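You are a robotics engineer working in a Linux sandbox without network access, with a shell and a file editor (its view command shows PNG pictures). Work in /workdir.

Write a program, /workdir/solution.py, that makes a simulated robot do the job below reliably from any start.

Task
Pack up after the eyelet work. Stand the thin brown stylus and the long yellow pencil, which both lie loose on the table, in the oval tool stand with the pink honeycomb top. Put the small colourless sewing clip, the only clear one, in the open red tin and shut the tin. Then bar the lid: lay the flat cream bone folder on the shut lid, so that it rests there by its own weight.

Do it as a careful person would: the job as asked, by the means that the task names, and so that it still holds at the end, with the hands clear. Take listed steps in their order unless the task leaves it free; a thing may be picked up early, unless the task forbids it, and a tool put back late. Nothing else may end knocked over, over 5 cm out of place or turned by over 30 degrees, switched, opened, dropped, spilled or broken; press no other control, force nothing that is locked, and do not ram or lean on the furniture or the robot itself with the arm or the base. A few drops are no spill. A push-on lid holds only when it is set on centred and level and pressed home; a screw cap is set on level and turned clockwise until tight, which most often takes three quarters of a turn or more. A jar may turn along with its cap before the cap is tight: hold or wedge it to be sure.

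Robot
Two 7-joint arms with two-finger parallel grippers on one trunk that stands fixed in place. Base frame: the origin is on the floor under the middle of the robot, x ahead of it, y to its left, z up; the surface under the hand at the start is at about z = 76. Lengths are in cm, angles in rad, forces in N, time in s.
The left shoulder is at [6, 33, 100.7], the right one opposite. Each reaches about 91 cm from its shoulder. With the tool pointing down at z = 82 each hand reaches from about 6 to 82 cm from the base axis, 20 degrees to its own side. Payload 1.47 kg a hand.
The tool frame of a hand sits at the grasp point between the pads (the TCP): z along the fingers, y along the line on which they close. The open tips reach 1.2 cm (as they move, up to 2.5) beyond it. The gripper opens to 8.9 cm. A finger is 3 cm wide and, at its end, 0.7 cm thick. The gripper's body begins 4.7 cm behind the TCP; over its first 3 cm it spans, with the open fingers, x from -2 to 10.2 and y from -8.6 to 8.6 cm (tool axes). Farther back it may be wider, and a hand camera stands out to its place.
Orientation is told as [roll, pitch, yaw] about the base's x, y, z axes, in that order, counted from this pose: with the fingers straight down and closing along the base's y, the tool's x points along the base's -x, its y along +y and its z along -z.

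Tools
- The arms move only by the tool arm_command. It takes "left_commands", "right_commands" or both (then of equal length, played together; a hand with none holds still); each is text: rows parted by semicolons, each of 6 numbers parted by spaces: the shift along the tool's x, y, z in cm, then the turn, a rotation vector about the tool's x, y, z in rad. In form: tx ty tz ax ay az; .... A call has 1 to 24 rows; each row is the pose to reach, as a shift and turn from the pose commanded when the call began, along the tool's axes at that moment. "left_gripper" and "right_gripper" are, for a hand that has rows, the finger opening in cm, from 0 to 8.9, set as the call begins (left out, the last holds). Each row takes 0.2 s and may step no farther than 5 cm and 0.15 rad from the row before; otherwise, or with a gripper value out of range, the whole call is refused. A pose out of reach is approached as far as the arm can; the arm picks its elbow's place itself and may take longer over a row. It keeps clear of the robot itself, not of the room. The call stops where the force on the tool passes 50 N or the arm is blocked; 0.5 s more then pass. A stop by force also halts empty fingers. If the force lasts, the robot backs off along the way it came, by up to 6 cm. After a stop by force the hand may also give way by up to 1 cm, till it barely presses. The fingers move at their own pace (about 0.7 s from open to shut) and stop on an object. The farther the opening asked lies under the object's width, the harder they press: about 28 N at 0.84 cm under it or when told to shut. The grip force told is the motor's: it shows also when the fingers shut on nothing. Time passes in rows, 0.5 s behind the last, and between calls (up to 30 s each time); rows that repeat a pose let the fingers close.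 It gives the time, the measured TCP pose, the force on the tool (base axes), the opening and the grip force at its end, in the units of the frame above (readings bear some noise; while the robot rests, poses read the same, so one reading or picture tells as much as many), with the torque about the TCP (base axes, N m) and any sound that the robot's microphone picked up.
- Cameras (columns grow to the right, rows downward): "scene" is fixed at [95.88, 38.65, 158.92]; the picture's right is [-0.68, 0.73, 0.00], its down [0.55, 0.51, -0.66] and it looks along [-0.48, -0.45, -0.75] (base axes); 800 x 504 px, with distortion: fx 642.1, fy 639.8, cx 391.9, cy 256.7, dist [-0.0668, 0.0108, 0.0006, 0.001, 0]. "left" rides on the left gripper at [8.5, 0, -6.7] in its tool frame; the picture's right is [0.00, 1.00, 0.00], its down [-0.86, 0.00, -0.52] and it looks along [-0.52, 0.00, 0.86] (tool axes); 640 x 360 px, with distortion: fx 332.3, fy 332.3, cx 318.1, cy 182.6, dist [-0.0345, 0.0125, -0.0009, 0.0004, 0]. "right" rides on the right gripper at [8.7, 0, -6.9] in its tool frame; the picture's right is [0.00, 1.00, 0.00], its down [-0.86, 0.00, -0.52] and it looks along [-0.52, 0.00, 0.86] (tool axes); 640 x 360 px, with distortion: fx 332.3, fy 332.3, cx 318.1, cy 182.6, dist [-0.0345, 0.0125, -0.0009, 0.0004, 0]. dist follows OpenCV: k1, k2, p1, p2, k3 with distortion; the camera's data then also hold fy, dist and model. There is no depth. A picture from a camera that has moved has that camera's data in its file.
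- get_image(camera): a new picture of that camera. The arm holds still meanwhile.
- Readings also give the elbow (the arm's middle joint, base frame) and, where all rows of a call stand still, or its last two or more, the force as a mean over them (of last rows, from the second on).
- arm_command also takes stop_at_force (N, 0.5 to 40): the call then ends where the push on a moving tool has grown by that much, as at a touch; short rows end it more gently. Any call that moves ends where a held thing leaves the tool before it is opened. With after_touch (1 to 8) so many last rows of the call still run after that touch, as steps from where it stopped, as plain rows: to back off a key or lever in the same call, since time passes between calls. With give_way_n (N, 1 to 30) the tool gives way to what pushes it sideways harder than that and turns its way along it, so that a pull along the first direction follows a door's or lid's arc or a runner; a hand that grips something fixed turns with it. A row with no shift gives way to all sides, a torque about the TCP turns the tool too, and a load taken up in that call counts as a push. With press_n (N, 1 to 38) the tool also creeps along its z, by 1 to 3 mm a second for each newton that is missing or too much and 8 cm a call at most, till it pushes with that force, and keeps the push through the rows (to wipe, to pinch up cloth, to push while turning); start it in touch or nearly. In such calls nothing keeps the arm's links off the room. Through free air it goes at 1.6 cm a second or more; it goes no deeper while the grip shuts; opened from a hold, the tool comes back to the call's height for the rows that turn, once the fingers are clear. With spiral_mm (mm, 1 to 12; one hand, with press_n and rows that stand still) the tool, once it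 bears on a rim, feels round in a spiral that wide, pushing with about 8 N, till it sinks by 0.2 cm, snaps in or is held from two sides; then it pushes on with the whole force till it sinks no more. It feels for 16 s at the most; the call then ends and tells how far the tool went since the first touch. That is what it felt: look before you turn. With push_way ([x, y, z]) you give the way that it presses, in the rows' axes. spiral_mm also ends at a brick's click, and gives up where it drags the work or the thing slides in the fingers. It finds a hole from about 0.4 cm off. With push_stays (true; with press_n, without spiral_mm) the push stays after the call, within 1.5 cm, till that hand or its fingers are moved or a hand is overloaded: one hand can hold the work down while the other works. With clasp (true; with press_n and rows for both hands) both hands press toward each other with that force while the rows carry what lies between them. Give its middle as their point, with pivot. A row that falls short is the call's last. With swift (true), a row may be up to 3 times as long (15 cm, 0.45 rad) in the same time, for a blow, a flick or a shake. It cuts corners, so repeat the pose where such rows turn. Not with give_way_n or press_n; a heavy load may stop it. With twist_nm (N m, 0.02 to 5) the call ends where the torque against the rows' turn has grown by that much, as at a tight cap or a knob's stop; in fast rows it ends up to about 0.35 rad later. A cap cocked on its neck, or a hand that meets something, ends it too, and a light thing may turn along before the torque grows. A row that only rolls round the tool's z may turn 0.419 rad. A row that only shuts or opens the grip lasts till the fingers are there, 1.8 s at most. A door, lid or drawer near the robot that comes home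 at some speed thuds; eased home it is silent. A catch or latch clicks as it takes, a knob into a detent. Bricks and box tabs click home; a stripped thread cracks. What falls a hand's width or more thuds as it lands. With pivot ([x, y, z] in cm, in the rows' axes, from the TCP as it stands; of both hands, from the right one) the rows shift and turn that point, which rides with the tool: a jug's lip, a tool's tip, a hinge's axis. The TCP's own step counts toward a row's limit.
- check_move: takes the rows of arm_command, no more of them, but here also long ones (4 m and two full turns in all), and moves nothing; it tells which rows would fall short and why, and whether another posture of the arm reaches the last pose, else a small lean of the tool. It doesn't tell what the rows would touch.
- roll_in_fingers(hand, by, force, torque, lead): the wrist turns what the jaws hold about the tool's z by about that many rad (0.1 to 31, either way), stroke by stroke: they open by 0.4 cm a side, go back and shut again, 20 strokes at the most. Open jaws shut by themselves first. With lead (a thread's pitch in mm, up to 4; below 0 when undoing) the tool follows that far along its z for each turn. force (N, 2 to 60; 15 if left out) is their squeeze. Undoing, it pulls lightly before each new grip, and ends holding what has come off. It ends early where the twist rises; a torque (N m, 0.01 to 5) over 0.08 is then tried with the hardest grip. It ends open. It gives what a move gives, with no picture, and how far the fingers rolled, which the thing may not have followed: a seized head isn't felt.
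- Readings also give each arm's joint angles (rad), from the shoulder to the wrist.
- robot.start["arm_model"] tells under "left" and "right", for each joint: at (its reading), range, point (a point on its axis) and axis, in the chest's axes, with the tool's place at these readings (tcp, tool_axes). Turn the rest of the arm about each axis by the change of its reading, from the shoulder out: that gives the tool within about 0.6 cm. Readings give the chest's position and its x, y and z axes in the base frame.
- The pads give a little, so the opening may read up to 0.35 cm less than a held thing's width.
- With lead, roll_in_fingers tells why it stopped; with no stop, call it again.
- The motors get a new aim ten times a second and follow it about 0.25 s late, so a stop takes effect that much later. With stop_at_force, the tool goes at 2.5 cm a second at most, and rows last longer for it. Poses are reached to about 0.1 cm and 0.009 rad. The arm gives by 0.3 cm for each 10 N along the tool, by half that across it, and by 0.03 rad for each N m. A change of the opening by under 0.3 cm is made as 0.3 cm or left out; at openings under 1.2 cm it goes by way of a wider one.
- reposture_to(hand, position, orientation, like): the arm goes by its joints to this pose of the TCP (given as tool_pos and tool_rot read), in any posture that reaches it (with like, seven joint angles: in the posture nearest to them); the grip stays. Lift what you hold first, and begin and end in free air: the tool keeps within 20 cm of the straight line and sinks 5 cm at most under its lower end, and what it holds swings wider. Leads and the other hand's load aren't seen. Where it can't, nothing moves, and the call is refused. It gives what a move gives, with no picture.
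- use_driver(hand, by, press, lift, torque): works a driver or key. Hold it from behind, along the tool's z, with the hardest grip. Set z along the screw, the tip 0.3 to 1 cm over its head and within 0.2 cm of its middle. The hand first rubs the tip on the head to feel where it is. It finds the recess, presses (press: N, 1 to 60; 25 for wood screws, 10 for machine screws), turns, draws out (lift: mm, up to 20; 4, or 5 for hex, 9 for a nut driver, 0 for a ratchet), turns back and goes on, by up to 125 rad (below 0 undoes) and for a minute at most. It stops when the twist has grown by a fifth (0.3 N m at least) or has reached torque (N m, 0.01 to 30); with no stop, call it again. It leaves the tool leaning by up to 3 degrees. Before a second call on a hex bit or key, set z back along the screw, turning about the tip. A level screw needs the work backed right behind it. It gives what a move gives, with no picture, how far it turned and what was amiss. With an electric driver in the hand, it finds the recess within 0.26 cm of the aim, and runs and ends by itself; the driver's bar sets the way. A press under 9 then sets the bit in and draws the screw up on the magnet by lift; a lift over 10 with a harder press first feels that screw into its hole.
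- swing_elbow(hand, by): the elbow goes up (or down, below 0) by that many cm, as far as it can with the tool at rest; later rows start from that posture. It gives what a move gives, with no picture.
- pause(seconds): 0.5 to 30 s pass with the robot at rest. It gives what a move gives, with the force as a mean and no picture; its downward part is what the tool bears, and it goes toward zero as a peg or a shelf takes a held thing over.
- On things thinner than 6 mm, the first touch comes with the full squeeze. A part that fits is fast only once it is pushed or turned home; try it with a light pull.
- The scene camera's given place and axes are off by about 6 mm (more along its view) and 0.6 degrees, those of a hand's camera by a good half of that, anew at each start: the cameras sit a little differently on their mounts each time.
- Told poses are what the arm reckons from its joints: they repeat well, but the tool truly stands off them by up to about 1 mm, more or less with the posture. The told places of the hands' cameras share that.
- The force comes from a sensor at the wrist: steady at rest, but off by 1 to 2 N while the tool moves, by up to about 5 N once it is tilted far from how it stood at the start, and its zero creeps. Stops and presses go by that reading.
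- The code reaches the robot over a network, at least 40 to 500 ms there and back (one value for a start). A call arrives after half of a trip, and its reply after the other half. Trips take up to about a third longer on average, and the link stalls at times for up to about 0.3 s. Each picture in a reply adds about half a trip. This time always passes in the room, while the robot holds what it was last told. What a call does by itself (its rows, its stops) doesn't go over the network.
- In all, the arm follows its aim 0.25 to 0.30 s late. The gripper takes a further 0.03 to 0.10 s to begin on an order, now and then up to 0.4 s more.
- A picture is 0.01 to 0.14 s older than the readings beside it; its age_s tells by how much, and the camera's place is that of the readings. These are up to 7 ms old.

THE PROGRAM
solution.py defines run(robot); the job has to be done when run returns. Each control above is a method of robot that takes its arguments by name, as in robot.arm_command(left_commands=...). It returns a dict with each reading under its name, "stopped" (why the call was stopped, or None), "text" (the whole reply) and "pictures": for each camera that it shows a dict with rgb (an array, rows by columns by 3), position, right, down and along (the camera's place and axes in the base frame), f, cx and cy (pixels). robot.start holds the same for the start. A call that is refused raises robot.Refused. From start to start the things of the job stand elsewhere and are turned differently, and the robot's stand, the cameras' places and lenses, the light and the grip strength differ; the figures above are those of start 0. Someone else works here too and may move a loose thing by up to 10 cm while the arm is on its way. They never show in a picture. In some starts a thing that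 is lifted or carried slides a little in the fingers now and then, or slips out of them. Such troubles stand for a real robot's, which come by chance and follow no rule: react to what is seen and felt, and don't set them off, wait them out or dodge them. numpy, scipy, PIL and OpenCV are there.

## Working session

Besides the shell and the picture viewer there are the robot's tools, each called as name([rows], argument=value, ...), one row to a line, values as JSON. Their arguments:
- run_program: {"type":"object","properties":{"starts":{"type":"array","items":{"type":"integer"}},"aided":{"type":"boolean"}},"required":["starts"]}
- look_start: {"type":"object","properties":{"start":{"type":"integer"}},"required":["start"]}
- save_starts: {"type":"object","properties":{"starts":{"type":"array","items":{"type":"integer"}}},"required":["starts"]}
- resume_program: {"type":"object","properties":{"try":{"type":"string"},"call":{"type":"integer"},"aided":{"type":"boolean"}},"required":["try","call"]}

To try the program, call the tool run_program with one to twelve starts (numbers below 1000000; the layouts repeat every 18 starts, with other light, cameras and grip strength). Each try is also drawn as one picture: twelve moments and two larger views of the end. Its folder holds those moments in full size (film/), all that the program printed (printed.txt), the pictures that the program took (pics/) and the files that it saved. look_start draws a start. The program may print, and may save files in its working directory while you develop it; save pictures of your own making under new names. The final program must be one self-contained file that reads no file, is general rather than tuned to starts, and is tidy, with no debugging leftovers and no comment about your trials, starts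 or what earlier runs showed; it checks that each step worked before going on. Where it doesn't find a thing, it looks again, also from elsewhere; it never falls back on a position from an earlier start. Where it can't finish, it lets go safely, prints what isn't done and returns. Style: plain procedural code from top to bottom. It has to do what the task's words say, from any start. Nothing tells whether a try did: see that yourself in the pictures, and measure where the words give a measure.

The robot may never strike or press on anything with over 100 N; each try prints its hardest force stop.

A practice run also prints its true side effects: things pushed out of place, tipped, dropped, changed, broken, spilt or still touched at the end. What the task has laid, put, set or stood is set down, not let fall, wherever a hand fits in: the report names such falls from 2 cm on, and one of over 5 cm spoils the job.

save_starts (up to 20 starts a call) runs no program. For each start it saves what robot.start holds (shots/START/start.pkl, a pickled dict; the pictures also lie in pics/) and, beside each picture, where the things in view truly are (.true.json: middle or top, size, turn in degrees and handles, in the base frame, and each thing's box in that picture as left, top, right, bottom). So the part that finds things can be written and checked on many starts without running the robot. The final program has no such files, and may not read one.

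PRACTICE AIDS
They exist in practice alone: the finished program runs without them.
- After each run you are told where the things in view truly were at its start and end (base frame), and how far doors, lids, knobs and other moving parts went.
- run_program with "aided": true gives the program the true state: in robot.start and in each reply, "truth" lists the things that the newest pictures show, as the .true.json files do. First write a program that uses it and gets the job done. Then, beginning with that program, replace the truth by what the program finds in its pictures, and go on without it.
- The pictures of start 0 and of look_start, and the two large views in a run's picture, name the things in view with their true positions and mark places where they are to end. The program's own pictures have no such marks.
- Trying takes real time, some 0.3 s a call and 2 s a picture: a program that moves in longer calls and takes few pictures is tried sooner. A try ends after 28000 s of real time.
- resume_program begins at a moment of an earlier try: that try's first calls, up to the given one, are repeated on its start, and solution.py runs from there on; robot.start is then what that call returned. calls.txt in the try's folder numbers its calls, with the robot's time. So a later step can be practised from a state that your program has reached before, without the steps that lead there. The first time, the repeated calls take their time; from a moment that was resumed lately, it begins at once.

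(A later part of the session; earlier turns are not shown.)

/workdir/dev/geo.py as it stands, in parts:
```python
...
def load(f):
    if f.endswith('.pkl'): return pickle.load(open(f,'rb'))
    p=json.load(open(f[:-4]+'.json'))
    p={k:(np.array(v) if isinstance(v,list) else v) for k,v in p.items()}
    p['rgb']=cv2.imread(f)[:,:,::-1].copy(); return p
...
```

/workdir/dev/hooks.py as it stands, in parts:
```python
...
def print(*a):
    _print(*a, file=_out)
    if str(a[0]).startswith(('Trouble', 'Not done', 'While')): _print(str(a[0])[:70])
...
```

run_program(starts=[41,42,43,44,45,46,48,49,50,51], aided=true)

```text
start 41: the program ran to its end; ended at 516 s after 217 calls; force stops 0; side effects: bone folder was dropped, not set down; picture: runs/050_start41/film.png
truly, at the start (base frame, cm): pencil middle [42.5, -11.8, 76.4], turned -90.0 degrees; tool stand middle [60.0, 2.0, 77.7], turned -90.0 degrees; embossing stylus middle [41.0, 9.1, 76.3], turned -90.0 degrees; sewing clip middle [56.0, 32.0, 76.3], turned -90.0 degrees; eyelet tin middle [55.0, 20.0, 76.5], turned -90.0 degrees; tin lid middle [55.0, 25.4, 80.4], turned to 115.0 degrees (shut 0.0, open 115.0); bone folder middle [78.6, -6.1, 76.5], turned -174.0 degrees; clip jaw middle [56.0, 31.8, 76.6], turned to -0.0 degrees (shut 0.0, open 32.0); eyelet middle [55.0, 22.2, 76.3], turned -53.0 degrees; eyelet middle [53.8, 20.0, 76.3], turned -53.0 degrees; eyelet middle [55.9, 21.1, 76.3], turned -53.0 degrees; eyelet middle [55.7, 18.9, 76.3], turned -53.0 degrees; eyelet middle [55.3, 17.8, 76.3], turned -53.0 degrees; plain gift tag middle [68.3, 46.5, 76.0], turned 121.0 degrees; pear card middle [77.5, -11.8, 77.6], turned 23.0 degrees; tag end middle [70.6,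 47.9, 76.0], turned to 0.0 degrees (shut 0.0, open 80.0)
truly, at the end (base frame, cm): pencil middle [60.0, -0.9, 83.9], turned 175.0 degrees; tool stand middle [60.0, 2.0, 77.7], turned -90.0 degrees; embossing stylus middle [59.4, 4.6, 82.9], turned -166.0 degrees; eyelet tin middle [55.3, 19.8, 76.5], turned -89.0 degrees; tin lid middle [55.3, 19.8, 77.2], turned to 0.8 degrees (shut 0.0, open 115.0); bone folder middle [55.6, 19.8, 77.6], turned 136.0 degrees; rubber stamp middle [70.0, -46.0, 79.2], turned -80.0 degrees
truly, parts that move: tin lid turns from 0 (shut) to 115 (open) degrees: 115 at the start, 0.4 to 115 on the way, 0.8 at the end; clip jaw turns from 0 (shut) to 32 (open) degrees: -0 at the start, -0 to 2 on the way, -0 at the end; tag end turns from 0 (shut) to 80 (open) degrees: 0 at the start, 0 to 0 on the way, -0 at the end; clip jaw turns from 0 (shut) to 32 (open) degrees: -0 at the start, -0 to -0 on the way, -0 at the end; clip jaw turns from 0 (shut) to 32 (open) degrees: 2 at the start, 2 to 2 on the way, 2 at the end; booklet cover turns from 0 (shut) to 178 (open) degrees: -0 at the start, -0 to -0 on the way, -0 at the end; pliers handle turns from 0 (shut) to 8 (open) degrees: -0 at the start, -0 to -0 on the way, -0 at the end; clip jaw turns from 0 (shut) to 32 (open) degrees: -0 at the start, -0 to -0 on the way, -0 at the end
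Trouble: stopped in row 1 (left hand): the held thing left the tool; t

start 42: the program ran to its end; ended at 364 s after 175 calls; force stops 0; side effects: none; picture: runs/050_start42/film.png
truly, at the start (base frame, cm): pencil middle [37.5, -21.8, 76.4], turned -90.0 degrees; tool stand middle [55.0, -8.0, 77.7], turned -90.0 degrees; embossing stylus middle [36.0, -0.9, 76.3], turned -90.0 degrees; sewing clip middle [51.0, 22.0, 76.3], turned -90.0 degrees; eyelet tin middle [50.0, 10.0, 76.5], turned -90.0 degrees; tin lid middle [50.0, 15.4, 80.4], turned to 115.0 degrees (shut 0.0, open 115.0); bone folder middle [73.6, -16.1, 76.5], turned -174.0 degrees; eyelet middle [48.8, 10.0, 76.3], turned -53.0 degrees; eyelet middle [50.0, 12.2, 76.3], turned -53.0 degrees; eyelet middle [50.9, 11.1, 76.3], turned -53.0 degrees; clip jaw middle [51.0, 21.8, 76.6], turned to -0.0 degrees (shut 0.0, open 32.0); eyelet middle [50.7, 8.9, 76.3], turned -53.0 degrees; eyelet middle [50.3, 7.8, 76.3], turned -53.0 degrees; pear card middle [72.5, -21.8, 77.6], turned 23.0 degrees; offcut card middle [72.9, -27.1, 76.0], turned 19.0 degrees
truly, at the end (base frame, cm): pencil middle [55.0, -10.9, 83.9], turned -168.0 degrees; tool stand middle [55.0, -8.0, 77.7], turned -90.0 degrees; embossing stylus middle [54.3, -5.4, 82.9], turned -169.0 degrees; eyelet tin middle [50.0, 9.9, 76.5], turned -90.0 degrees; tin lid middle [50.0, 9.9, 77.2], turned to 1.1 degrees (shut 0.0, open 115.0); bone folder middle [50.2, 10.2, 77.6], turned -135.0 degrees; rubber stamp middle [65.0, -56.0, 79.2], turned -80.0 degrees
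truly, parts that move: tin lid turns from 0 (shut) to 115 (open) degrees: 115 at the start, 0 to 115 on the way, 1.1 at the end; clip jaw turns from 0 (shut) to 32 (open) degrees: -0 at the start, -0 to 2 on the way, -0 at the end; clip jaw turns from 0 (shut) to 32 (open) degrees: -0 at the start, -0 to -0 on the way, -0 at the end; clip jaw turns from 0 (shut) to 32 (open) degrees: 2 at the start, 2 to 2.2 on the way, 2.2 at the end; tag end turns from 0 (shut) to 80 (open) degrees: 0 at the start, 0 to 0 on the way, 0 at the end; tag end turns from 0 (shut) to 80 (open) degrees: 0 at the start, 0 to 0 on the way, 0 at the end; booklet cover turns from 0 (shut) to 178 (open) degrees: -0 at the start, -0 to -0 on the way, -0 at the end; tag end turns from 0 (shut) to 80 (open) degrees: 0 at the start, 0 to 0 on the way, 0 at the end

start 43: the program ran to its end; ended at 492 s after 244 calls; force stops 0; side effects: none; picture: runs/050_start43/film.png
truly, at the start (base frame, cm): pencil middle [37.5, -26.8, 76.4], turned -90.0 degrees; tool stand middle [55.0, -13.0, 77.7], turned -90.0 degrees; embossing stylus middle [36.0, -5.9, 76.3], turned -90.0 degrees; sewing clip middle [51.0, 17.0, 76.3], turned -90.0 degrees; eyelet tin middle [50.0, 5.0, 76.5], turned -90.0 degrees; tin lid middle [50.0, 10.4, 80.4], turned to 115.0 degrees (shut 0.0, open 115.0); bone folder middle [73.6, -21.1, 76.5], turned -174.0 degrees; clip jaw middle [51.0, 16.8, 76.6], turned to -0.0 degrees (shut 0.0, open 32.0); eyelet middle [50.0, 7.2, 76.3], turned -53.0 degrees; eyelet middle [48.8, 5.0, 76.3], turned -53.0 degrees; eyelet middle [50.9, 6.1, 76.3], turned -53.0 degrees; eyelet middle [50.7, 3.9, 76.3], turned -53.0 degrees; eyelet middle [50.3, 2.8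, 76.3], turned -53.0 degrees; plain gift tag middle [63.3, 31.5, 76.0], turned 121.0 degrees; tag end middle [65.6, 32.9, 76.0], turned to 0.0 degrees (shut 0.0, open 80.0); clip jaw middle [71.9, 0.2, 76.8], turned to 2.0 degrees (shut 0.0, open 32.0)
truly, at the end (base frame, cm): pencil middle [55.1, -15.8, 83.9], turned 161.0 degrees; tool stand middle [55.0, -13.0, 77.7], turned -90.0 degrees; embossing stylus middle [54.3, -10.4, 82.9], turned -172.0 degrees; eyelet tin middle [50.2, 4.8, 76.5], turned -90.0 degrees; tin lid middle [50.2, 4.8, 77.2], turned to 0.7 degrees (shut 0.0, open 115.0); bone folder middle [50.3, 5.0, 77.5], turned -135.0 degrees; plain gift tag middle [63.3, 31.5, 76.0], turned 121.0 degrees; tag end middle [65.6, 32.9, 76.0], turned to 0.0 degrees (shut 0.0, open 80.0); plain gift tag middle [66.0, 41.2, 76.0], turned 38.0 degrees; tag end middle [67.6, 39.1, 76.0], turned to 0.0 degrees (shut 0.0, open 80.0); album page middle [67.5, 51.5, 76.0], turned -73.0 degrees
truly, parts that move: tin lid turns from 0 (shut) to 115 (open) degrees: 115 at the start, 0.7 to 115 on the way, 0.7 at the end; clip jaw turns from 0 (shut) to 32 (open) degrees: -0 at the start, -0 to -0 on the way, -0 at the end; tag end turns from 0 (shut) to 80 (open) degrees: 0 at the start, 0 to 0 on the way, -0 at the end; clip jaw turns from 0 (shut) to 32 (open) degrees: 2 at the start, 2 to 2 on the way, 2 at the end; clip jaw turns from 0 (shut) to 32 (open) degrees: -0 at the start, -0 to 12.8 on the way, 2 at the end; tag end turns from 0 (shut) to 80 (open) degrees: 0 at the start, 0 to 0 on the way, 0 at the end; tag end turns from 0 (shut) to 80 (open) degrees: 0 at the start, 0 to 0 on the way, 0 at the end; booklet cover turns from 0 (shut) to 178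 (open) degrees: -0 at the start, -0 to -0 on the way, -0 at the end

start 44: the program ran to its end; ended at 439 s after 226 calls; force stops 0; side effects: card pear was pushed out of place; picture: runs/050_start44/film.png
truly, at the start (base frame, cm): pencil middle [32.5, -21.8, 76.4], turned -90.0 degrees; tool stand middle [50.0, -8.0, 77.7], turned -90.0 degrees; embossing stylus middle [31.0, -0.9, 76.3], turned -90.0 degrees; sewing clip middle [46.0, 22.0, 76.3], turned -90.0 degrees; eyelet tin middle [45.0, 10.0, 76.5], turned -90.0 degrees; tin lid middle [45.0, 15.4, 80.4], turned to 115.0 degrees (shut 0.0, open 115.0); bone folder middle [68.6, -16.1, 76.5], turned -174.0 degrees; pear card middle [67.5, -21.8, 77.6], turned 23.0 degrees; eyelet middle [45.3, 7.8, 76.3], turned -53.0 degrees; clip jaw middle [46.0, 21.8, 76.6], turned to -0.0 degrees (shut 0.0, open 32.0); eyelet middle [45.0, 12.2, 76.3], turned -53.0 degrees; eyelet middle [43.8, 10.0, 76.3], turned -53.0 degrees; eyelet middle [45.7, 8.9, 76.3], turned -53.0 degrees; eyelet middle [45.9, 11.1, 76.3], turned -53.0 degrees; offcut card middle [67.9, -27.1, 76.0], turned 19.0 degrees; glue bottle middle [70.1, 1.4, 78.2], turned 146.0 degrees
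truly, at the end (base frame, cm): pencil middle [50.0, -10.8, 83.9], turned 174.0 degrees; tool stand middle [50.0, -8.0, 77.7], turned -90.0 degrees; embossing stylus middle [49.0, -5.4, 82.8], turned -177.0 degrees; eyelet tin middle [45.0, 9.8, 76.5], turned -90.0 degrees; tin lid middle [45.0, 9.8, 77.2], turned to 1.2 degrees (shut 0.0, open 115.0); bone folder middle [45.1, 10.0, 77.6], turned -135.0 degrees; plain gift tag middle [58.3, 36.5, 76.0], turned 121.0 degrees; rubber stamp middle [60.0, -56.0, 79.2], turned -80.0 degrees; offcut card middle [67.9, -27.1, 76.0], turned 19.0 degrees; pear card middle [67.2, -21.3, 76.5], turned 16.0 degrees; ruler middle [71.3, -32.7, 76.2], turned -31.0 degrees
truly, parts that move: tin lid turns from 0 (shut) to 115 (open) degrees: 115 at the start, 0.1 to 115 on the way, 1.2 at the end; clip jaw turns from 0 (shut) to 32 (open) degrees: -0 at the start, -0 to 2 on the way, -0 at the end; clip jaw turns from 0 (shut) to 32 (open) degrees: -0 at the start, -0 to -0 on the way, -0 at the end; clip jaw turns from 0 (shut) to 32 (open) degrees: 2 at the start, 2 to 2 on the way, 2 at the end; tag end turns from 0 (shut) to 80 (open) degrees: 0 at the start, 0 to 0 on the way, -0 at the end; tag end turns from 0 (shut) to 80 (open) degrees: 0 at the start, 0 to 0 on the way, 0 at the end; tag end turns from 0 (shut) to 80 (open) degrees: 0 at the start, 0 to 0 on the way, 0 at the end; booklet cover turns from 0 (shut) to 178 (open) degrees: -0 at the start, -0 to -0 on the way, -0 at the end

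start 45: the program ran to its end; ended at 426 s after 209 calls; force stops 0; side effects: card pear was pushed out of place; picture: runs/050_start45/film.png
truly, at the start (base frame, cm): pencil middle [32.5, -16.8, 76.4], turned -90.0 degrees; tool stand middle [50.0, -3.0, 77.7], turned -90.0 degrees; embossing stylus middle [31.0, 4.1, 76.3], turned -90.0 degrees; sewing clip middle [46.0, 27.0, 76.3], turned -90.0 degrees; eyelet tin middle [45.0, 15.0, 76.5], turned -90.0 degrees; tin lid middle [45.0, 20.4, 80.4], turned to 115.0 degrees (shut 0.0, open 115.0); bone folder middle [68.6, -11.1, 76.5], turned -174.0 degrees; plain gift tag middle [58.3, 41.5, 76.0], turned 121.0 degrees; tag end middle [60.6, 42.9, 76.0], turned to 0.0 degrees (shut 0.0, open 80.0); clip jaw middle [46.0, 26.8, 76.6], turned to -0.0 degrees (shut 0.0, open 32.0); tag end middle [62.6, 49.1, 76.0], turned to 0.0 degrees (shut 0.0, open 80.0); plain gift tag middle [61.0, 51.2, 76.0], turned 38.0 degrees; garden photo middle [70.5, 43.5, 76.0], turned -109.0 degrees; eyelet middle [45.0, 17.2, 76.3], turned -53.0 degrees; eyelet middle [45.9, 16.1, 76.3], turned -53.0 degrees; beach photo middle [72.0, 52.5, 76.0], turned -66.0 degrees
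truly, at the end (base frame, cm): pencil middle [50.1, -5.8, 83.9], turned 176.0 degrees; tool stand middle [50.0, -3.0, 77.7], turned -90.0 degrees; embossing stylus middle [49.3, -0.3, 82.9], turned -159.0 degrees; eyelet tin middle [45.0, 15.0, 76.5], turned -90.0 degrees; tin lid middle [45.0, 15.0, 77.2], turned to 0.8 degrees (shut 0.0, open 115.0); bone folder middle [45.3, 15.0, 77.6], turned -179.0 degrees; rubber stamp middle [60.0, -51.0, 79.2], turned -80.0 degrees; title card middle [60.0, -63.0, 76.0], turned -94.0 degrees; eraser middle [71.0, -47.0, 76.6], turned -20.0 degrees; ruler middle [71.4, -27.4, 76.1], turned -32.0 degrees
truly, parts that move: tin lid turns from 0 (shut) to 115 (open) degrees: 115 at the start, 0.5 to 115 on the way, 0.8 at the end; tag end turns from 0 (shut) to 80 (open) degrees: 0 at the start, 0 to 0 on the way, 0 at the end; clip jaw turns from 0 (shut) to 32 (open) degrees: -0 at the start, -0 to 2 on the way, -0 at the end; tag end turns from 0 (shut) to 80 (open) degrees: 0 at the start, 0 to 0 on the way, 0 at the end; clip jaw turns from 0 (shut) to 32 (open) degrees: -0 at the start, -0 to -0 on the way, -0 at the end; clip jaw turns from 0 (shut) to 32 (open) degrees: 2 at the start, 2 to 2 on the way, 2 at the end; tag end turns from 0 (shut) to 80 (open) degrees: 0 at the start, 0 to 0 on the way, -0 at the end; booklet cover turns from 0 (shut) to 178 (open) degrees: -0 at the start, -0 to -0 on the way, -0 at the end

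start 46: the program ran to its end; ended at 472 s after 212 calls; force stops 0; side effects: none; picture: runs/050_start46/film.png
truly, at the start (base frame, cm): pencil middle [47.5, -16.8, 76.4], turned -90.0 degrees; tool stand middle [65.0, -3.0, 77.7], turned -90.0 degrees; embossing stylus middle [46.0, 4.1, 76.3], turned -90.0 degrees; sewing clip middle [61.0, 27.0, 76.3], turned -90.0 degrees; eyelet tin middle [60.0, 15.0, 76.5], turned -90.0 degrees; tin lid middle [60.0, 20.4, 80.4], turned to 115.0 degrees (shut 0.0, open 115.0); bone folder middle [83.6, -11.1, 76.5], turned -174.0 degrees; clip jaw middle [61.0, 26.8, 76.6], turned to -0.0 degrees (shut 0.0, open 32.0); eyelet middle [58.8, 15.0, 76.3], turned -53.0 degrees; eyelet middle [60.0, 17.2, 76.3], turned -53.0 degrees; eyelet middle [60.9, 16.1, 76.3], turned -53.0 degrees; eyelet middle [60.7, 13.9, 76.3], turned -53.0 degrees; eyelet middle [60.3, 12.8, 76.3], turned -53.0 degrees
truly, at the end (base frame, cm): pencil middle [65.2, -5.7, 83.8], turned 168.0 degrees; tool stand middle [65.0, -3.0, 77.7], turned -90.0 degrees; embossing stylus middle [64.3, -0.4, 82.9], turned 171.0 degrees; eyelet tin middle [60.0, 14.9, 76.5], turned -90.0 degrees; tin lid middle [60.0, 14.9, 77.2], turned to 1.4 degrees (shut 0.0, open 115.0); bone folder middle [60.1, 15.1, 77.6], turned -135.0 degrees
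truly, parts that move: tin lid turns from 0 (shut) to 115 (open) degrees: 115 at the start, 0.2 to 115 on the way, 1.4 at the end; clip jaw turns from 0 (shut) to 32 (open) degrees: -0 at the start, -0 to 2 on the way, -0 at the end; clip jaw turns from 0 (shut) to 32 (open) degrees: -0 at the start, -0 to -0 on the way, -0 at the end; clip jaw turns from 0 (shut) to 32 (open) degrees: 2 at the start, 2 to 2 on the way, 2 at the end; pliers handle turns from 0 (shut) to 8 (open) degrees: -0 at the start, -0 to -0 on the way, -0 at the end; tag end turns from 0 (shut) to 80 (open) degrees: -0 at the start, -0 to -0 on the way, -0 at the end; clip jaw turns from 0 (shut) to 32 (open) degrees: -0 at the start, -0 to -0 on the way, -0 at the end; clip jaw turns from 0 (shut) to 32 (open) degrees: -0 at the start, -0 to -0 on the way, -0 at the end

start 48: the program ran to its end; ended at 457 s after 224 calls; force stops 0; side effects: none; picture: runs/050_start48/film.png
truly, at the start (base frame, cm): pencil middle [47.5, -31.8, 76.4], turned -90.0 degrees; tool stand middle [65.0, -18.0, 77.7], turned -90.0 degrees; embossing stylus middle [46.0, -10.9, 76.3], turned -90.0 degrees; sewing clip middle [61.0, 12.0, 76.3], turned -90.0 degrees; eyelet tin middle [60.0, 0.0, 76.5], turned -90.0 degrees; tin lid middle [60.0, 5.4, 80.4], turned to 115.0 degrees (shut 0.0, open 115.0); bone folder middle [83.6, -26.1, 76.5], turned -174.0 degrees; clip jaw middle [61.0, 11.8, 76.6], turned to -0.0 degrees (shut 0.0, open 32.0); eyelet middle [60.0, 2.2, 76.3], turned -53.0 degrees; eyelet middle [58.8, 0.0, 76.3], turned -53.0 degrees; eyelet middle [60.9, 1.1, 76.3], turned -53.0 degrees; eyelet middle [60.3, -2.2, 76.3], turned -53.0 degrees; eyelet middle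 [60.7, -1.1, 76.3], turned -53.0 degrees
truly, at the end (base frame, cm): pencil middle [65.1, -20.9, 83.9], turned 154.0 degrees; tool stand middle [65.0, -18.0, 77.7], turned -90.0 degrees; embossing stylus middle [65.3, -15.4, 82.9], turned 180.0 degrees; sewing clip middle [62.2, -1.0, 76.6], turned -98.0 degrees; eyelet tin middle [60.2, -0.1, 76.5], turned -90.0 degrees; tin lid middle [60.2, -0.1, 77.2], turned to 0.8 degrees (shut 0.0, open 115.0); bone folder middle [60.0, -0.1, 77.6], turned -179.0 degrees
truly, parts that move: tin lid turns from 0 (shut) to 115 (open) degrees: 115 at the start, 0.8 to 115 on the way, 0.8 at the end; clip jaw turns from 0 (shut) to 32 (open) degrees: -0 at the start, -0 to 2 on the way, 2 at the end; tag end turns from 0 (shut) to 80 (open) degrees: 0 at the start, 0 to 0 on the way, -0 at the end; clip jaw turns from 0 (shut) to 32 (open) degrees: -0 at the start, -0 to -0 on the way, -0 at the end; clip jaw turns from 0 (shut) to 32 (open) degrees: 2 at the start, 2 to 2 on the way, 2 at the end; booklet cover turns from 0 (shut) to 178 (open) degrees: -0 at the start, -0 to -0 on the way, -0 at the end; clip jaw turns from 0 (shut) to 32 (open) degrees: -0 at the start, -0 to -0 on the way, -0 at the end; clip jaw turns from 0 (shut) to 32 (open) degrees: -0 at the start, -0 to -0 on the way, -0 at the end

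start 49: the program ran to its end; ended at 367 s after 178 calls; force stops 0; side effects: none; picture: runs/050_start49/film.png
truly, at the start (base frame, cm): pencil middle [47.5, -31.8, 76.4], turned -90.0 degrees; tool stand middle [65.0, -18.0, 77.7], turned -90.0 degrees; embossing stylus middle [46.0, -10.9, 76.3], turned -90.0 degrees; sewing clip middle [61.0, 12.0, 76.3], turned -90.0 degrees; eyelet tin middle [60.0, 0.0, 76.5], turned -90.0 degrees; tin lid middle [60.0, 5.4, 80.4], turned to 115.0 degrees (shut 0.0, open 115.0); bone folder middle [83.6, -26.1, 76.5], turned -174.0 degrees; eyelet middle [58.8, 0.0, 76.3], turned -53.0 degrees; clip jaw middle [61.0, 11.8, 76.6], turned to -0.0 degrees (shut 0.0, open 32.0); eyelet middle [60.0, 2.2, 76.3], turned -53.0 degrees; eyelet middle [60.9, 1.1, 76.3], turned -53.0 degrees; eyelet middle [60.3, -2.2, 76.3], turned -53.0 degrees
truly, at the end (base frame, cm): pencil middle [65.0, -20.9, 83.9], turned 155.0 degrees; tool stand middle [65.0, -18.0, 77.7], turned -90.0 degrees; embossing stylus middle [65.3, -15.4, 82.9], turned 163.0 degrees; eyelet tin middle [59.8, -0.6, 76.5], turned -90.0 degrees; tin lid middle [59.8, -0.6, 77.2], turned to 1.1 degrees (shut 0.0, open 115.0); bone folder middle [60.0, -0.4, 77.6], turned 179.0 degrees
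truly, parts that move: tin lid turns from 0 (shut) to 115 (open) degrees: 115 at the start, -0 to 115 on the way, 1.1 at the end; clip jaw turns from 0 (shut) to 32 (open) degrees: -0 at the start, -0 to 2 on the way, -0 at the end; tag end turns from 0 (shut) to 80 (open) degrees: 0 at the start, 0 to 0 on the way, 0 at the end; tag end turns from 0 (shut) to 80 (open) degrees: 0 at the start, 0 to 0 on the way, 0 at the end; clip jaw turns from 0 (shut) to 32 (open) degrees: -0 at the start, -0 to -0 on the way, -0 at the end; clip jaw turns from 0 (shut) to 32 (open) degrees: 2 at the start, 2 to 2 on the way, 2 at the end; booklet cover turns from 0 (shut) to 178 (open) degrees: -0 at the start, -0 to -0 on the way, -0 at the end; tag end turns from 0 (shut) to 80 (open) degrees: -0 at the start, -0 to -0 on the way, -0 at the end

start 50: the program ran to its end; ended at 338 s after 165 calls; force stops 0; side effects: none; picture: runs/050_start50/film.png
truly, at the start (base frame, cm): pencil middle [32.5, -31.8, 76.4], turned -90.0 degrees; tool stand middle [50.0, -18.0, 77.7], turned -90.0 degrees; embossing stylus middle [31.0, -10.9, 76.3], turned -90.0 degrees; sewing clip middle [46.0, 12.0, 76.3], turned -90.0 degrees; eyelet tin middle [45.0, 0.0, 76.5], turned -90.0 degrees; tin lid middle [45.0, 5.4, 80.4], turned to 115.0 degrees (shut 0.0, open 115.0); bone folder middle [68.6, -26.1, 76.5], turned -174.0 degrees; clip jaw middle [46.0, 11.8, 76.6], turned to -0.0 degrees (shut 0.0, open 32.0); eyelet middle [45.0, 2.2, 76.3], turned -53.0 degrees; eyelet middle [43.8, 0.0, 76.3], turned -53.0 degrees; eyelet middle [45.9, 1.1, 76.3], turned -53.0 degrees; eyelet middle [45.7, -1.1, 76.3], turned -53.0 degrees; eyelet middle [45.3,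 -2.2, 76.3], turned -53.0 degrees; plain gift tag middle [58.3, 26.5, 76.0], turned 121.0 degrees; clip jaw middle [66.9, -4.8, 76.8], turned to 2.0 degrees (shut 0.0, open 32.0); tag end middle [60.6, 27.9, 76.0], turned to 0.0 degrees (shut 0.0, open 80.0)
truly, at the end (base frame, cm): pencil middle [49.9, -20.8, 83.9], turned 139.0 degrees; tool stand middle [50.0, -18.0, 77.7], turned -90.0 degrees; embossing stylus middle [49.2, -15.3, 82.9], turned 161.0 degrees; sewing clip middle [47.2, -1.8, 76.7], turned -87.0 degrees; eyelet tin middle [45.3, -0.2, 76.5], turned -88.0 degrees; tin lid middle [45.3, -0.2, 77.2], turned to 1.0 degrees (shut 0.0, open 115.0); bone folder middle [45.4, -0.1, 77.6], turned -177.0 degrees; plain gift tag middle [58.3, 26.5, 76.0], turned 121.0 degrees; tag end middle [60.6, 27.9, 76.0], turned to 0.0 degrees (shut 0.0, open 80.0); pear card middle [67.5, -31.8, 77.6], turned 22.0 degrees; rubber stamp middle [60.0, -66.0, 79.2], turned -80.0 degrees; ruler middle [71.6, -42.1, 76.2], turned -33.0 degrees; eyelet middle [45.6, -2.4, 76.3], turned -51.0 degrees; eyelet middle [45.2, 2.0, 76.3], turned -50.0 degrees; clip jaw middle [47.2, -1.9, 77.0], turned to -0.0 degrees (shut 0.0, open 32.0)
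truly, parts that move: tin lid turns from 0 (shut) to 115 (open) degrees: 115 at the start, 0 to 115 on the way, 1 at the end; clip jaw turns from 0 (shut) to 32 (open) degrees: -0 at the start, -0 to -0 on the way, -0 at the end; clip jaw turns from 0 (shut) to 32 (open) degrees: 2 at the start, 2 to 2 on the way, 2 at the end; tag end turns from 0 (shut) to 80 (open) degrees: 0 at the start, 0 to 0 on the way, 0 at the end; clip jaw turns from 0 (shut) to 32 (open) degrees: -0 at the start, -0 to 2 on the way, -0 at the end; tag end turns from 0 (shut) to 80 (open) degrees: 0 at the start, 0 to 0 on the way, 0 at the end; tag end turns from 0 (shut) to 80 (open) degrees: 0 at the start, 0 to 0 on the way, 0 at the end; booklet cover turns from 0 (shut) to 178 (open) degrees: -0 at the start, -0 to -0 on the way, -0 at the end

start 51: the program ran to its end; ended at 417 s after 180 calls; force stops 0; side effects: none; picture: runs/050_start51/film.png
truly, at the start (base frame, cm): pencil middle [42.5, -31.8, 76.4], turned -90.0 degrees; tool stand middle [60.0, -18.0, 77.7], turned -90.0 degrees; embossing stylus middle [41.0, -10.9, 76.3], turned -90.0 degrees; sewing clip middle [56.0, 12.0, 76.3], turned -90.0 degrees; eyelet tin middle [55.0, 0.0, 76.5], turned -90.0 degrees; tin lid middle [55.0, 5.4, 80.4], turned to 115.0 degrees (shut 0.0, open 115.0); bone folder middle [78.6, -26.1, 76.5], turned -174.0 degrees; eyelet middle [53.8, 0.0, 76.3], turned -53.0 degrees; eyelet middle [55.0, 2.2, 76.3], turned -53.0 degrees; clip jaw middle [56.0, 11.8, 76.6], turned to -0.0 degrees (shut 0.0, open 32.0); eyelet middle [55.9, 1.1, 76.3], turned -53.0 degrees; eyelet middle [55.7, -1.1, 76.3], turned -53.0 degrees; eyelet middle [55.3, -2.2, 76.3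], turned -53.0 degrees
truly, at the end (base frame, cm): pencil middle [60.0, -20.8, 83.9], turned 157.0 degrees; tool stand middle [60.0, -18.0, 77.7], turned -90.0 degrees; embossing stylus middle [60.4, -15.4, 82.8], turned 180.0 degrees; sewing clip middle [57.1, -2.2, 76.7], turned -90.0 degrees; eyelet tin middle [55.0, -0.6, 76.5], turned -89.0 degrees; tin lid middle [55.0, -0.6, 77.2], turned to 1.1 degrees (shut 0.0, open 115.0); bone folder middle [55.2, -0.7, 77.6], turned -180.0 degrees; plain gift tag middle [68.3, 26.5, 76.0], turned 121.0 degrees; plain gift tag middle [71.0, 36.2, 76.0], turned 38.0 degrees; tag end middle [70.6, 27.9, 76.0], turned to 0.0 degrees (shut 0.0, open 80.0); tag end middle [72.6, 34.1, 76.0], turned to 0.0 degrees (shut 0.0, open 80.0)
truly, parts that move: tin lid turns from 0 (shut) to 115 (open) degrees: 115 at the start, 0 to 115 on the way, 1.1 at the end; clip jaw turns from 0 (shut) to 32 (open) degrees: -0 at the start, -0 to 2 on the way, 2 at the end; tag end turns from 0 (shut) to 80 (open) degrees: 0 at the start, 0 to 0 on the way, 0 at the end; tag end turns from 0 (shut) to 80 (open) degrees: 0 at the start, 0 to 0 on the way, 0 at the end; tag end turns from 0 (shut) to 80 (open) degrees: 0 at the start, 0 to 0 on the way, 0 at the end; clip jaw turns from 0 (shut) to 32 (open) degrees: -0 at the start, -0 to -0 on the way, -0 at the end; clip jaw turns from 0 (shut) to 32 (open) degrees: 2 at the start, 2 to 2 on the way, 2 at the end; booklet cover turns from 0 (shut) to 178 (open) degrees: -0 at the start, -0 to -0 on the way, -0 at the end
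```

```bash
cd /workdir && cp dev/final_v1_24of24.py solution.py && for r in 44 45 41; do echo == $r; awk '/lay_folder/{f=1} f' runs/050_start$r/log.txt | grep -E "INJ|MOVED|Trouble|plan|pinch/(move|lower)|recognise \('folder|let_go" | cut -c1-185 | head -24; done
```

```text
== 44
     recognise ('folder', array([ 68.66, -16.11,   0.11]), ([68.6, -16.1, 76.5], -174.0, 0))
     plan ('right', (np.float64(-4.0), 0, 0.45), array([45.12,  9.94,  7.07]))
   371.5 lay_folder/pinch/lower/move/command r 2 [ 64.53 -16.45  80.11   0.1    0.45   0.05] w 3.15 F [0.1, -0.3, 0.6]    
   373.4 lay_folder/pinch/lower/move/command r 7 [ 64.52 -16.54  79.06   0.1    0.45   0.05] w 3.15 F [0.0, -0.5, 1.1] stopped in row   
   376.0 lay_folder/pinch/move/command r 8 [ 60.56 -17.01  80.63   0.1    0.45   0.05] w 1.85 F [0.1, -0.5, 0.2]    ([64.7, -16.6, 78.0], -174.0, 1)
INJECTED DROP folder [56.06 -4.16 89.36  0.4   0.4   0.16]
  MOVED bone folder [59.8, -2.6, 86.7] -158.0 -> [59.5, -3.0, 76.5] -157.0 0
Trouble: the fingers have lost the folder
     recognise ('folder', None, ([59.5, -3.0, 76.5], -157.0, 0))
     recognise ('folder', array([59.31, -3.01,  3.55]), ([59.5, -3.0, 76.5], -157.0, 0))
     recognise ('folder', array([59.29, -3.01,  3.55]), ([59.5, -3.0, 76.5], -157.0, 0))
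     plan ('right', (np.float64(0.0), 3.141592653589793, 0), array([44.89,  9.87,  3.93]))
   413.1 lay_folder/pinch/lower/move/command r 1 [59.28 -3.   79.79  0.41  0.    0.  ] w 3.15 F [0.4, -0.2, 0.6]    
   415.0 lay_folder/pinch/lower/move/command r 8 [59.31 -3.02 78.65  0.41  0.    0.  ] w 3.15 F [0.1, -0.3, 1.0] stopped in row   
   417.0 lay_folder/pinch/move/command r 6 [59.29 -3.01 80.18  0.41  0.    0.  ] w 1.85 F [0.4, -0.4, 0.0]    ([59.4, -2.9, 77.9], -157.0, 1)
   428.2 lay_folder/let_go/set_opening/command r 1 [44.96  9.97 79.8   0.79  0.   -0.  ] w 3.09 F [0.1, -0.1, 1.5]    
     recognise ('folder', array([45.04,  9.95,  3.93]), ([45.1, 10.0, 77.6], -135.0, 1))
== 45
     recognise ('folder', array([ 68.36, -11.06,   3.25]), ([68.6, -11.1, 76.5], -174.0, 0))
     plan ('left', (np.float64(4.0), 3.141592653589793, 0.45), array([44.93, 15.01,  3.15]))
   364.4 lay_folder/pinch/lower/move/command l 1 [ 64.19 -11.46  80.06   0.1    0.45   0.05] w 3.16 F [-0.1, -0.4, 0.6]    
   366.3 lay_folder/pinch/lower/move/command l 7 [ 64.26 -11.53  78.97   0.11   0.45   0.05] w 3.16 F [-0.1, -0.5, 1.3] stopped in row   
   369.9 lay_folder/pinch/move/command l 8 [ 60.26 -11.92  80.47   0.11   0.45   0.05] w 1.84 F [-0.1, -0.2, 0.2]    ([64.6, -11.5, 77.9], -174.0, 0)
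INJECTED DROP folder [57.73  6.76 88.99  0.06  0.44  0.02]
  MOVED bone folder [62.1, 7.0, 86.4] -177.0 -> [61.0, 7.2, 76.5] 177.0 1
Trouble: the fingers have lost the folder
     recognise ('folder', None, ([61.0, 7.2, 76.5], 177.0, 1))
     recognise ('folder', array([60.92,  7.24, -0.04]), ([61.0, 7.2, 76.5], 177.0, 1))
     recognise ('folder', array([60.66,  7.21,  3.09]), ([61.0, 7.2, 76.5], 177.0, 1))
     plan ('left', (np.float64(4.0), 3.141592653589793, 0.15), array([44.98, 14.99,  3.15]))
   404.0 lay_folder/pinch/lower/move/command l 1 [56.96  7.4  79.92 -0.05  0.15 -0.01] w 3.16 F [0.3, -0.5, 0.5]    
   406.1 lay_folder/pinch/lower/move/command l 7 [57.    7.4  78.6  -0.05  0.15  0.  ] w 3.16 F [0.3, -0.4, 1.2] stopped in row   
   408.4 lay_folder/pinch/move/command l 8 [52.99  7.56 80.11 -0.05  0.15  0.  ] w 1.84 F [0.3, -0.7, 0.2]    ([57.0, 7.4, 78.0], 178.0, 1)
   419.3 lay_folder/let_go/set_opening/command l 1 [41.25 14.98 79.74  0.01  0.16 -0.  ] w 3.13 F [0.0, -0.7, 0.6]    
     recognise ('folder', array([45.23, 14.99,  3.16]), ([45.3, 15.0, 77.6], -179.0, 1))
== 41
     recognise ('folder', array([78.35, -6.03,  3.25]), ([78.6, -6.1, 76.5], -174.0, 0))
     plan ('right', (np.float64(4.0), 3.141592653589793, 0.45), array([54.9 , 19.97,  3.93]))
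   357.8 lay_folder/pinch/lower/move/command r 2 [74.22 -6.45 80.12  0.11  0.45  0.04] w 3.14 F [-0.3, -0.5, -0.1]    
   360.1 lay_folder/pinch/lower/move/command r 7 [74.26 -6.55 79.08  0.11  0.45  0.05] w 3.14 F [-0.4, -0.2, 0.0] stopped in row   
   363.1 lay_folder/pinch/move/command r 8 [70.33 -7.05 80.55  0.11  0.44  0.05] w 1.85 F [-0.4, -0.8, -0.4]    ([74.7, -6.7, 78.0], -175.0, 1)
INJECTED DROP folder [51.97 17.06 90.06  0.78  0.32  0.32]
  MOVED bone folder [55.1, 20.1, 87.2] -135.0 -> [54.9, 21.4, 77.5] 104.0 1
Trouble: the fingers have lost the folder
     recognise ('folder', array([54.75, 21.36,  1.83]), ([54.9, 21.4, 77.5], 104.0, 1))
     recognise ('folder', array([54.71, 21.69,  1.82]), ([54.9, 21.4, 77.5], 104.0, 1))
     recognise ('folder', array([54.69, 20.98,  4.96]), ([54.9, 21.4, 77.5], 104.0, 1))
     plan ('left', (np.float64(-4.0), 0, 0), array([54.88, 19.97,  5.51]))
   403.1 lay_folder/pinch/lower/move/command l 2 [53.63 24.88 80.65 -1.32 -0.    0.  ] w 3.17 F [-0.2, 0.2, 0.3]    
   405.4 lay_folder/pinch/lower/move/command l 7 [53.8  24.78 79.71 -1.32 -0.    0.  ] w 3.2 F [-0.4, 0.5, 1.0] stopped in row   
  MOVED bone folder [54.9, 21.4, 77.5] 104.0 -> [56.1, 21.7, 77.5] 101.0 179
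   408.1 lay_folder/pinch/move/command l 6 [53.73 24.85 81.12 -1.32 -0.    0.  ] w 0.0 F [-0.2, 0.4, 0.4] stopped in row   
Trouble: the fingers have lost the folder
Trouble: stopped in row 1 (left hand): the held thing left the tool; the commanded pose is now the measured one
     recognise ('folder', array([55.95, 21.16,  4.9 ]), ([56.1, 21.7, 77.5], 101.0, 179))
     recognise ('folder', array([55.92, 21.43,  4.9 ]), ([56.1, 21.7, 77.5], 101.0, 179))
     plan ('left', (np.float64(2.0), 0, 0.3), array([54.88, 19.97,  5.51]))
   427.8 lay_folder/pinch/lower/move/command l 1 [56.33 19.41 81.06 -1.38  0.06 -0.29] w 3.17 F [0.0, 0.9, 0.6]    
   430.0 lay_folder/pinch/lower/move/command l 8 [56.34 19.42 80.08 -1.38  0.06 -0.29] w 3.17 F [0.1, 1.0, 1.7] stopped in row   
   432.6 lay_folder/pinch/move/command l 6 [56.29 19.38 81.55 -1.38  0.06 -0.29] w 1.85 F [-0.1, 0.9, 0.2]    ([56.0, 21.7, 78.9], 97.0, 179)
```

```bash
cd /workdir && python - <<'E'
import glob,pickle,numpy as np
for r in ('050_start44','050_start45','047_start31'):
    print('==',r); last=None
    for f in sorted(glob.glob(f'runs/{r}/p*.pkl'),key=lambda s:int(s.split('/p')[1].split('_')[0])):
        d=pickle.load(open(f,'rb'))
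        T={t['name']:t for t in d['truth'] or []}
        if 'pear card' in T:
            t=T['pear card']; s=(t['centre'],t.get('yaw'),t.get('tilt'))
            if s!=last or 'folder' in f: print(f.split('/')[-1][:40],s,T.get('bone folder',{}).get('centre'),T.get('ruler',{}).get('centre'))
            last=s
E
```

```text
== 050_start44
p02_survey-look.pkl ([67.5, -21.8, 77.6], 23.0, 22) [68.6, -16.1, 76.5] None
p32_lay_folder-find-close_look-look.pkl ([67.5, -21.8, 77.6], 23.0, 22) [68.6, -16.1, 76.5] None
p34_lay_folder-find-close_look-look.pkl ([67.4, -21.7, 77.6], 22.0, 23) [59.5, -3.0, 76.5] None
p35_lay_folder-find-close_look-look.pkl ([67.4, -21.7, 77.6], 22.0, 23) [59.5, -3.0, 76.5] None
== 050_start45
p02_survey-look.pkl ([67.5, -16.8, 77.6], 23.0, 22) [68.6, -11.1, 76.5] None
p28_lay_folder-find-close_look-look.pkl ([67.5, -16.8, 77.6], 23.0, 22) [68.6, -11.1, 76.5] None
== 047_start31
p04_stand_rod-find-close_look-look.pkl ([82.5, -31.8, 77.6], 23.0, 22) [83.6, -26.1, 76.5] None
p42_lay_folder-find-close_look-look.pkl ([82.5, -31.8, 77.6], 23.0, 22) [83.6, -26.1, 76.5] None
p44_lay_folder-find-close_look-look.pkl ([82.3, -31.4, 77.5], 22.0, 21) [77.5, -22.7, 76.5] None
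p45_lay_folder-find-close_look-look.pkl ([82.3, -31.4, 77.5], 22.0, 21) [77.5, -22.7, 76.5] None
```

```bash
cd /workdir && cmp solution.py dev/final_v1_24of24.py && echo same_as_v1; wc -l solution.py src/* ; cat dev/build.sh; cat dev/summ.sh
```

```text
same_as_v1
  1220 solution.py
    52 src/a_head.py
   434 src/b_vision.py
   392 src/c_motion.py
   424 src/d_steps.py
  2522 total
#!/bin/sh
cd /workdir
cat src/a_head.py src/b_vision.py src/c_motion.py src/d_steps.py > final.py
if [ "$1" = final ]; then cp final.py solution.py; else cat final.py dev/hooks.py > solution.py; fi
python -c "import ast;ast.parse(open('solution.py').read())" && wc -l final.py
for f in runs/$1_*/log.txt; do echo "${f:5:12} $(grep 'standing_rod' -A1 $f | grep -o '\], -\?[0-9.]*, [0-9]*))$' | awk '{print $3}' | tr -d ')' | tr '\n' ' ') | $(grep -E '^Trouble|^While|^Not' $f | cut -c1-70 | tr '\n' ';') | $(grep clip_at_tin $f | tail -1 | cut -c17-120) $(grep -E 'MOVED (eyelet tin|tool stand)' $f | cut -c1-110)"; done
```

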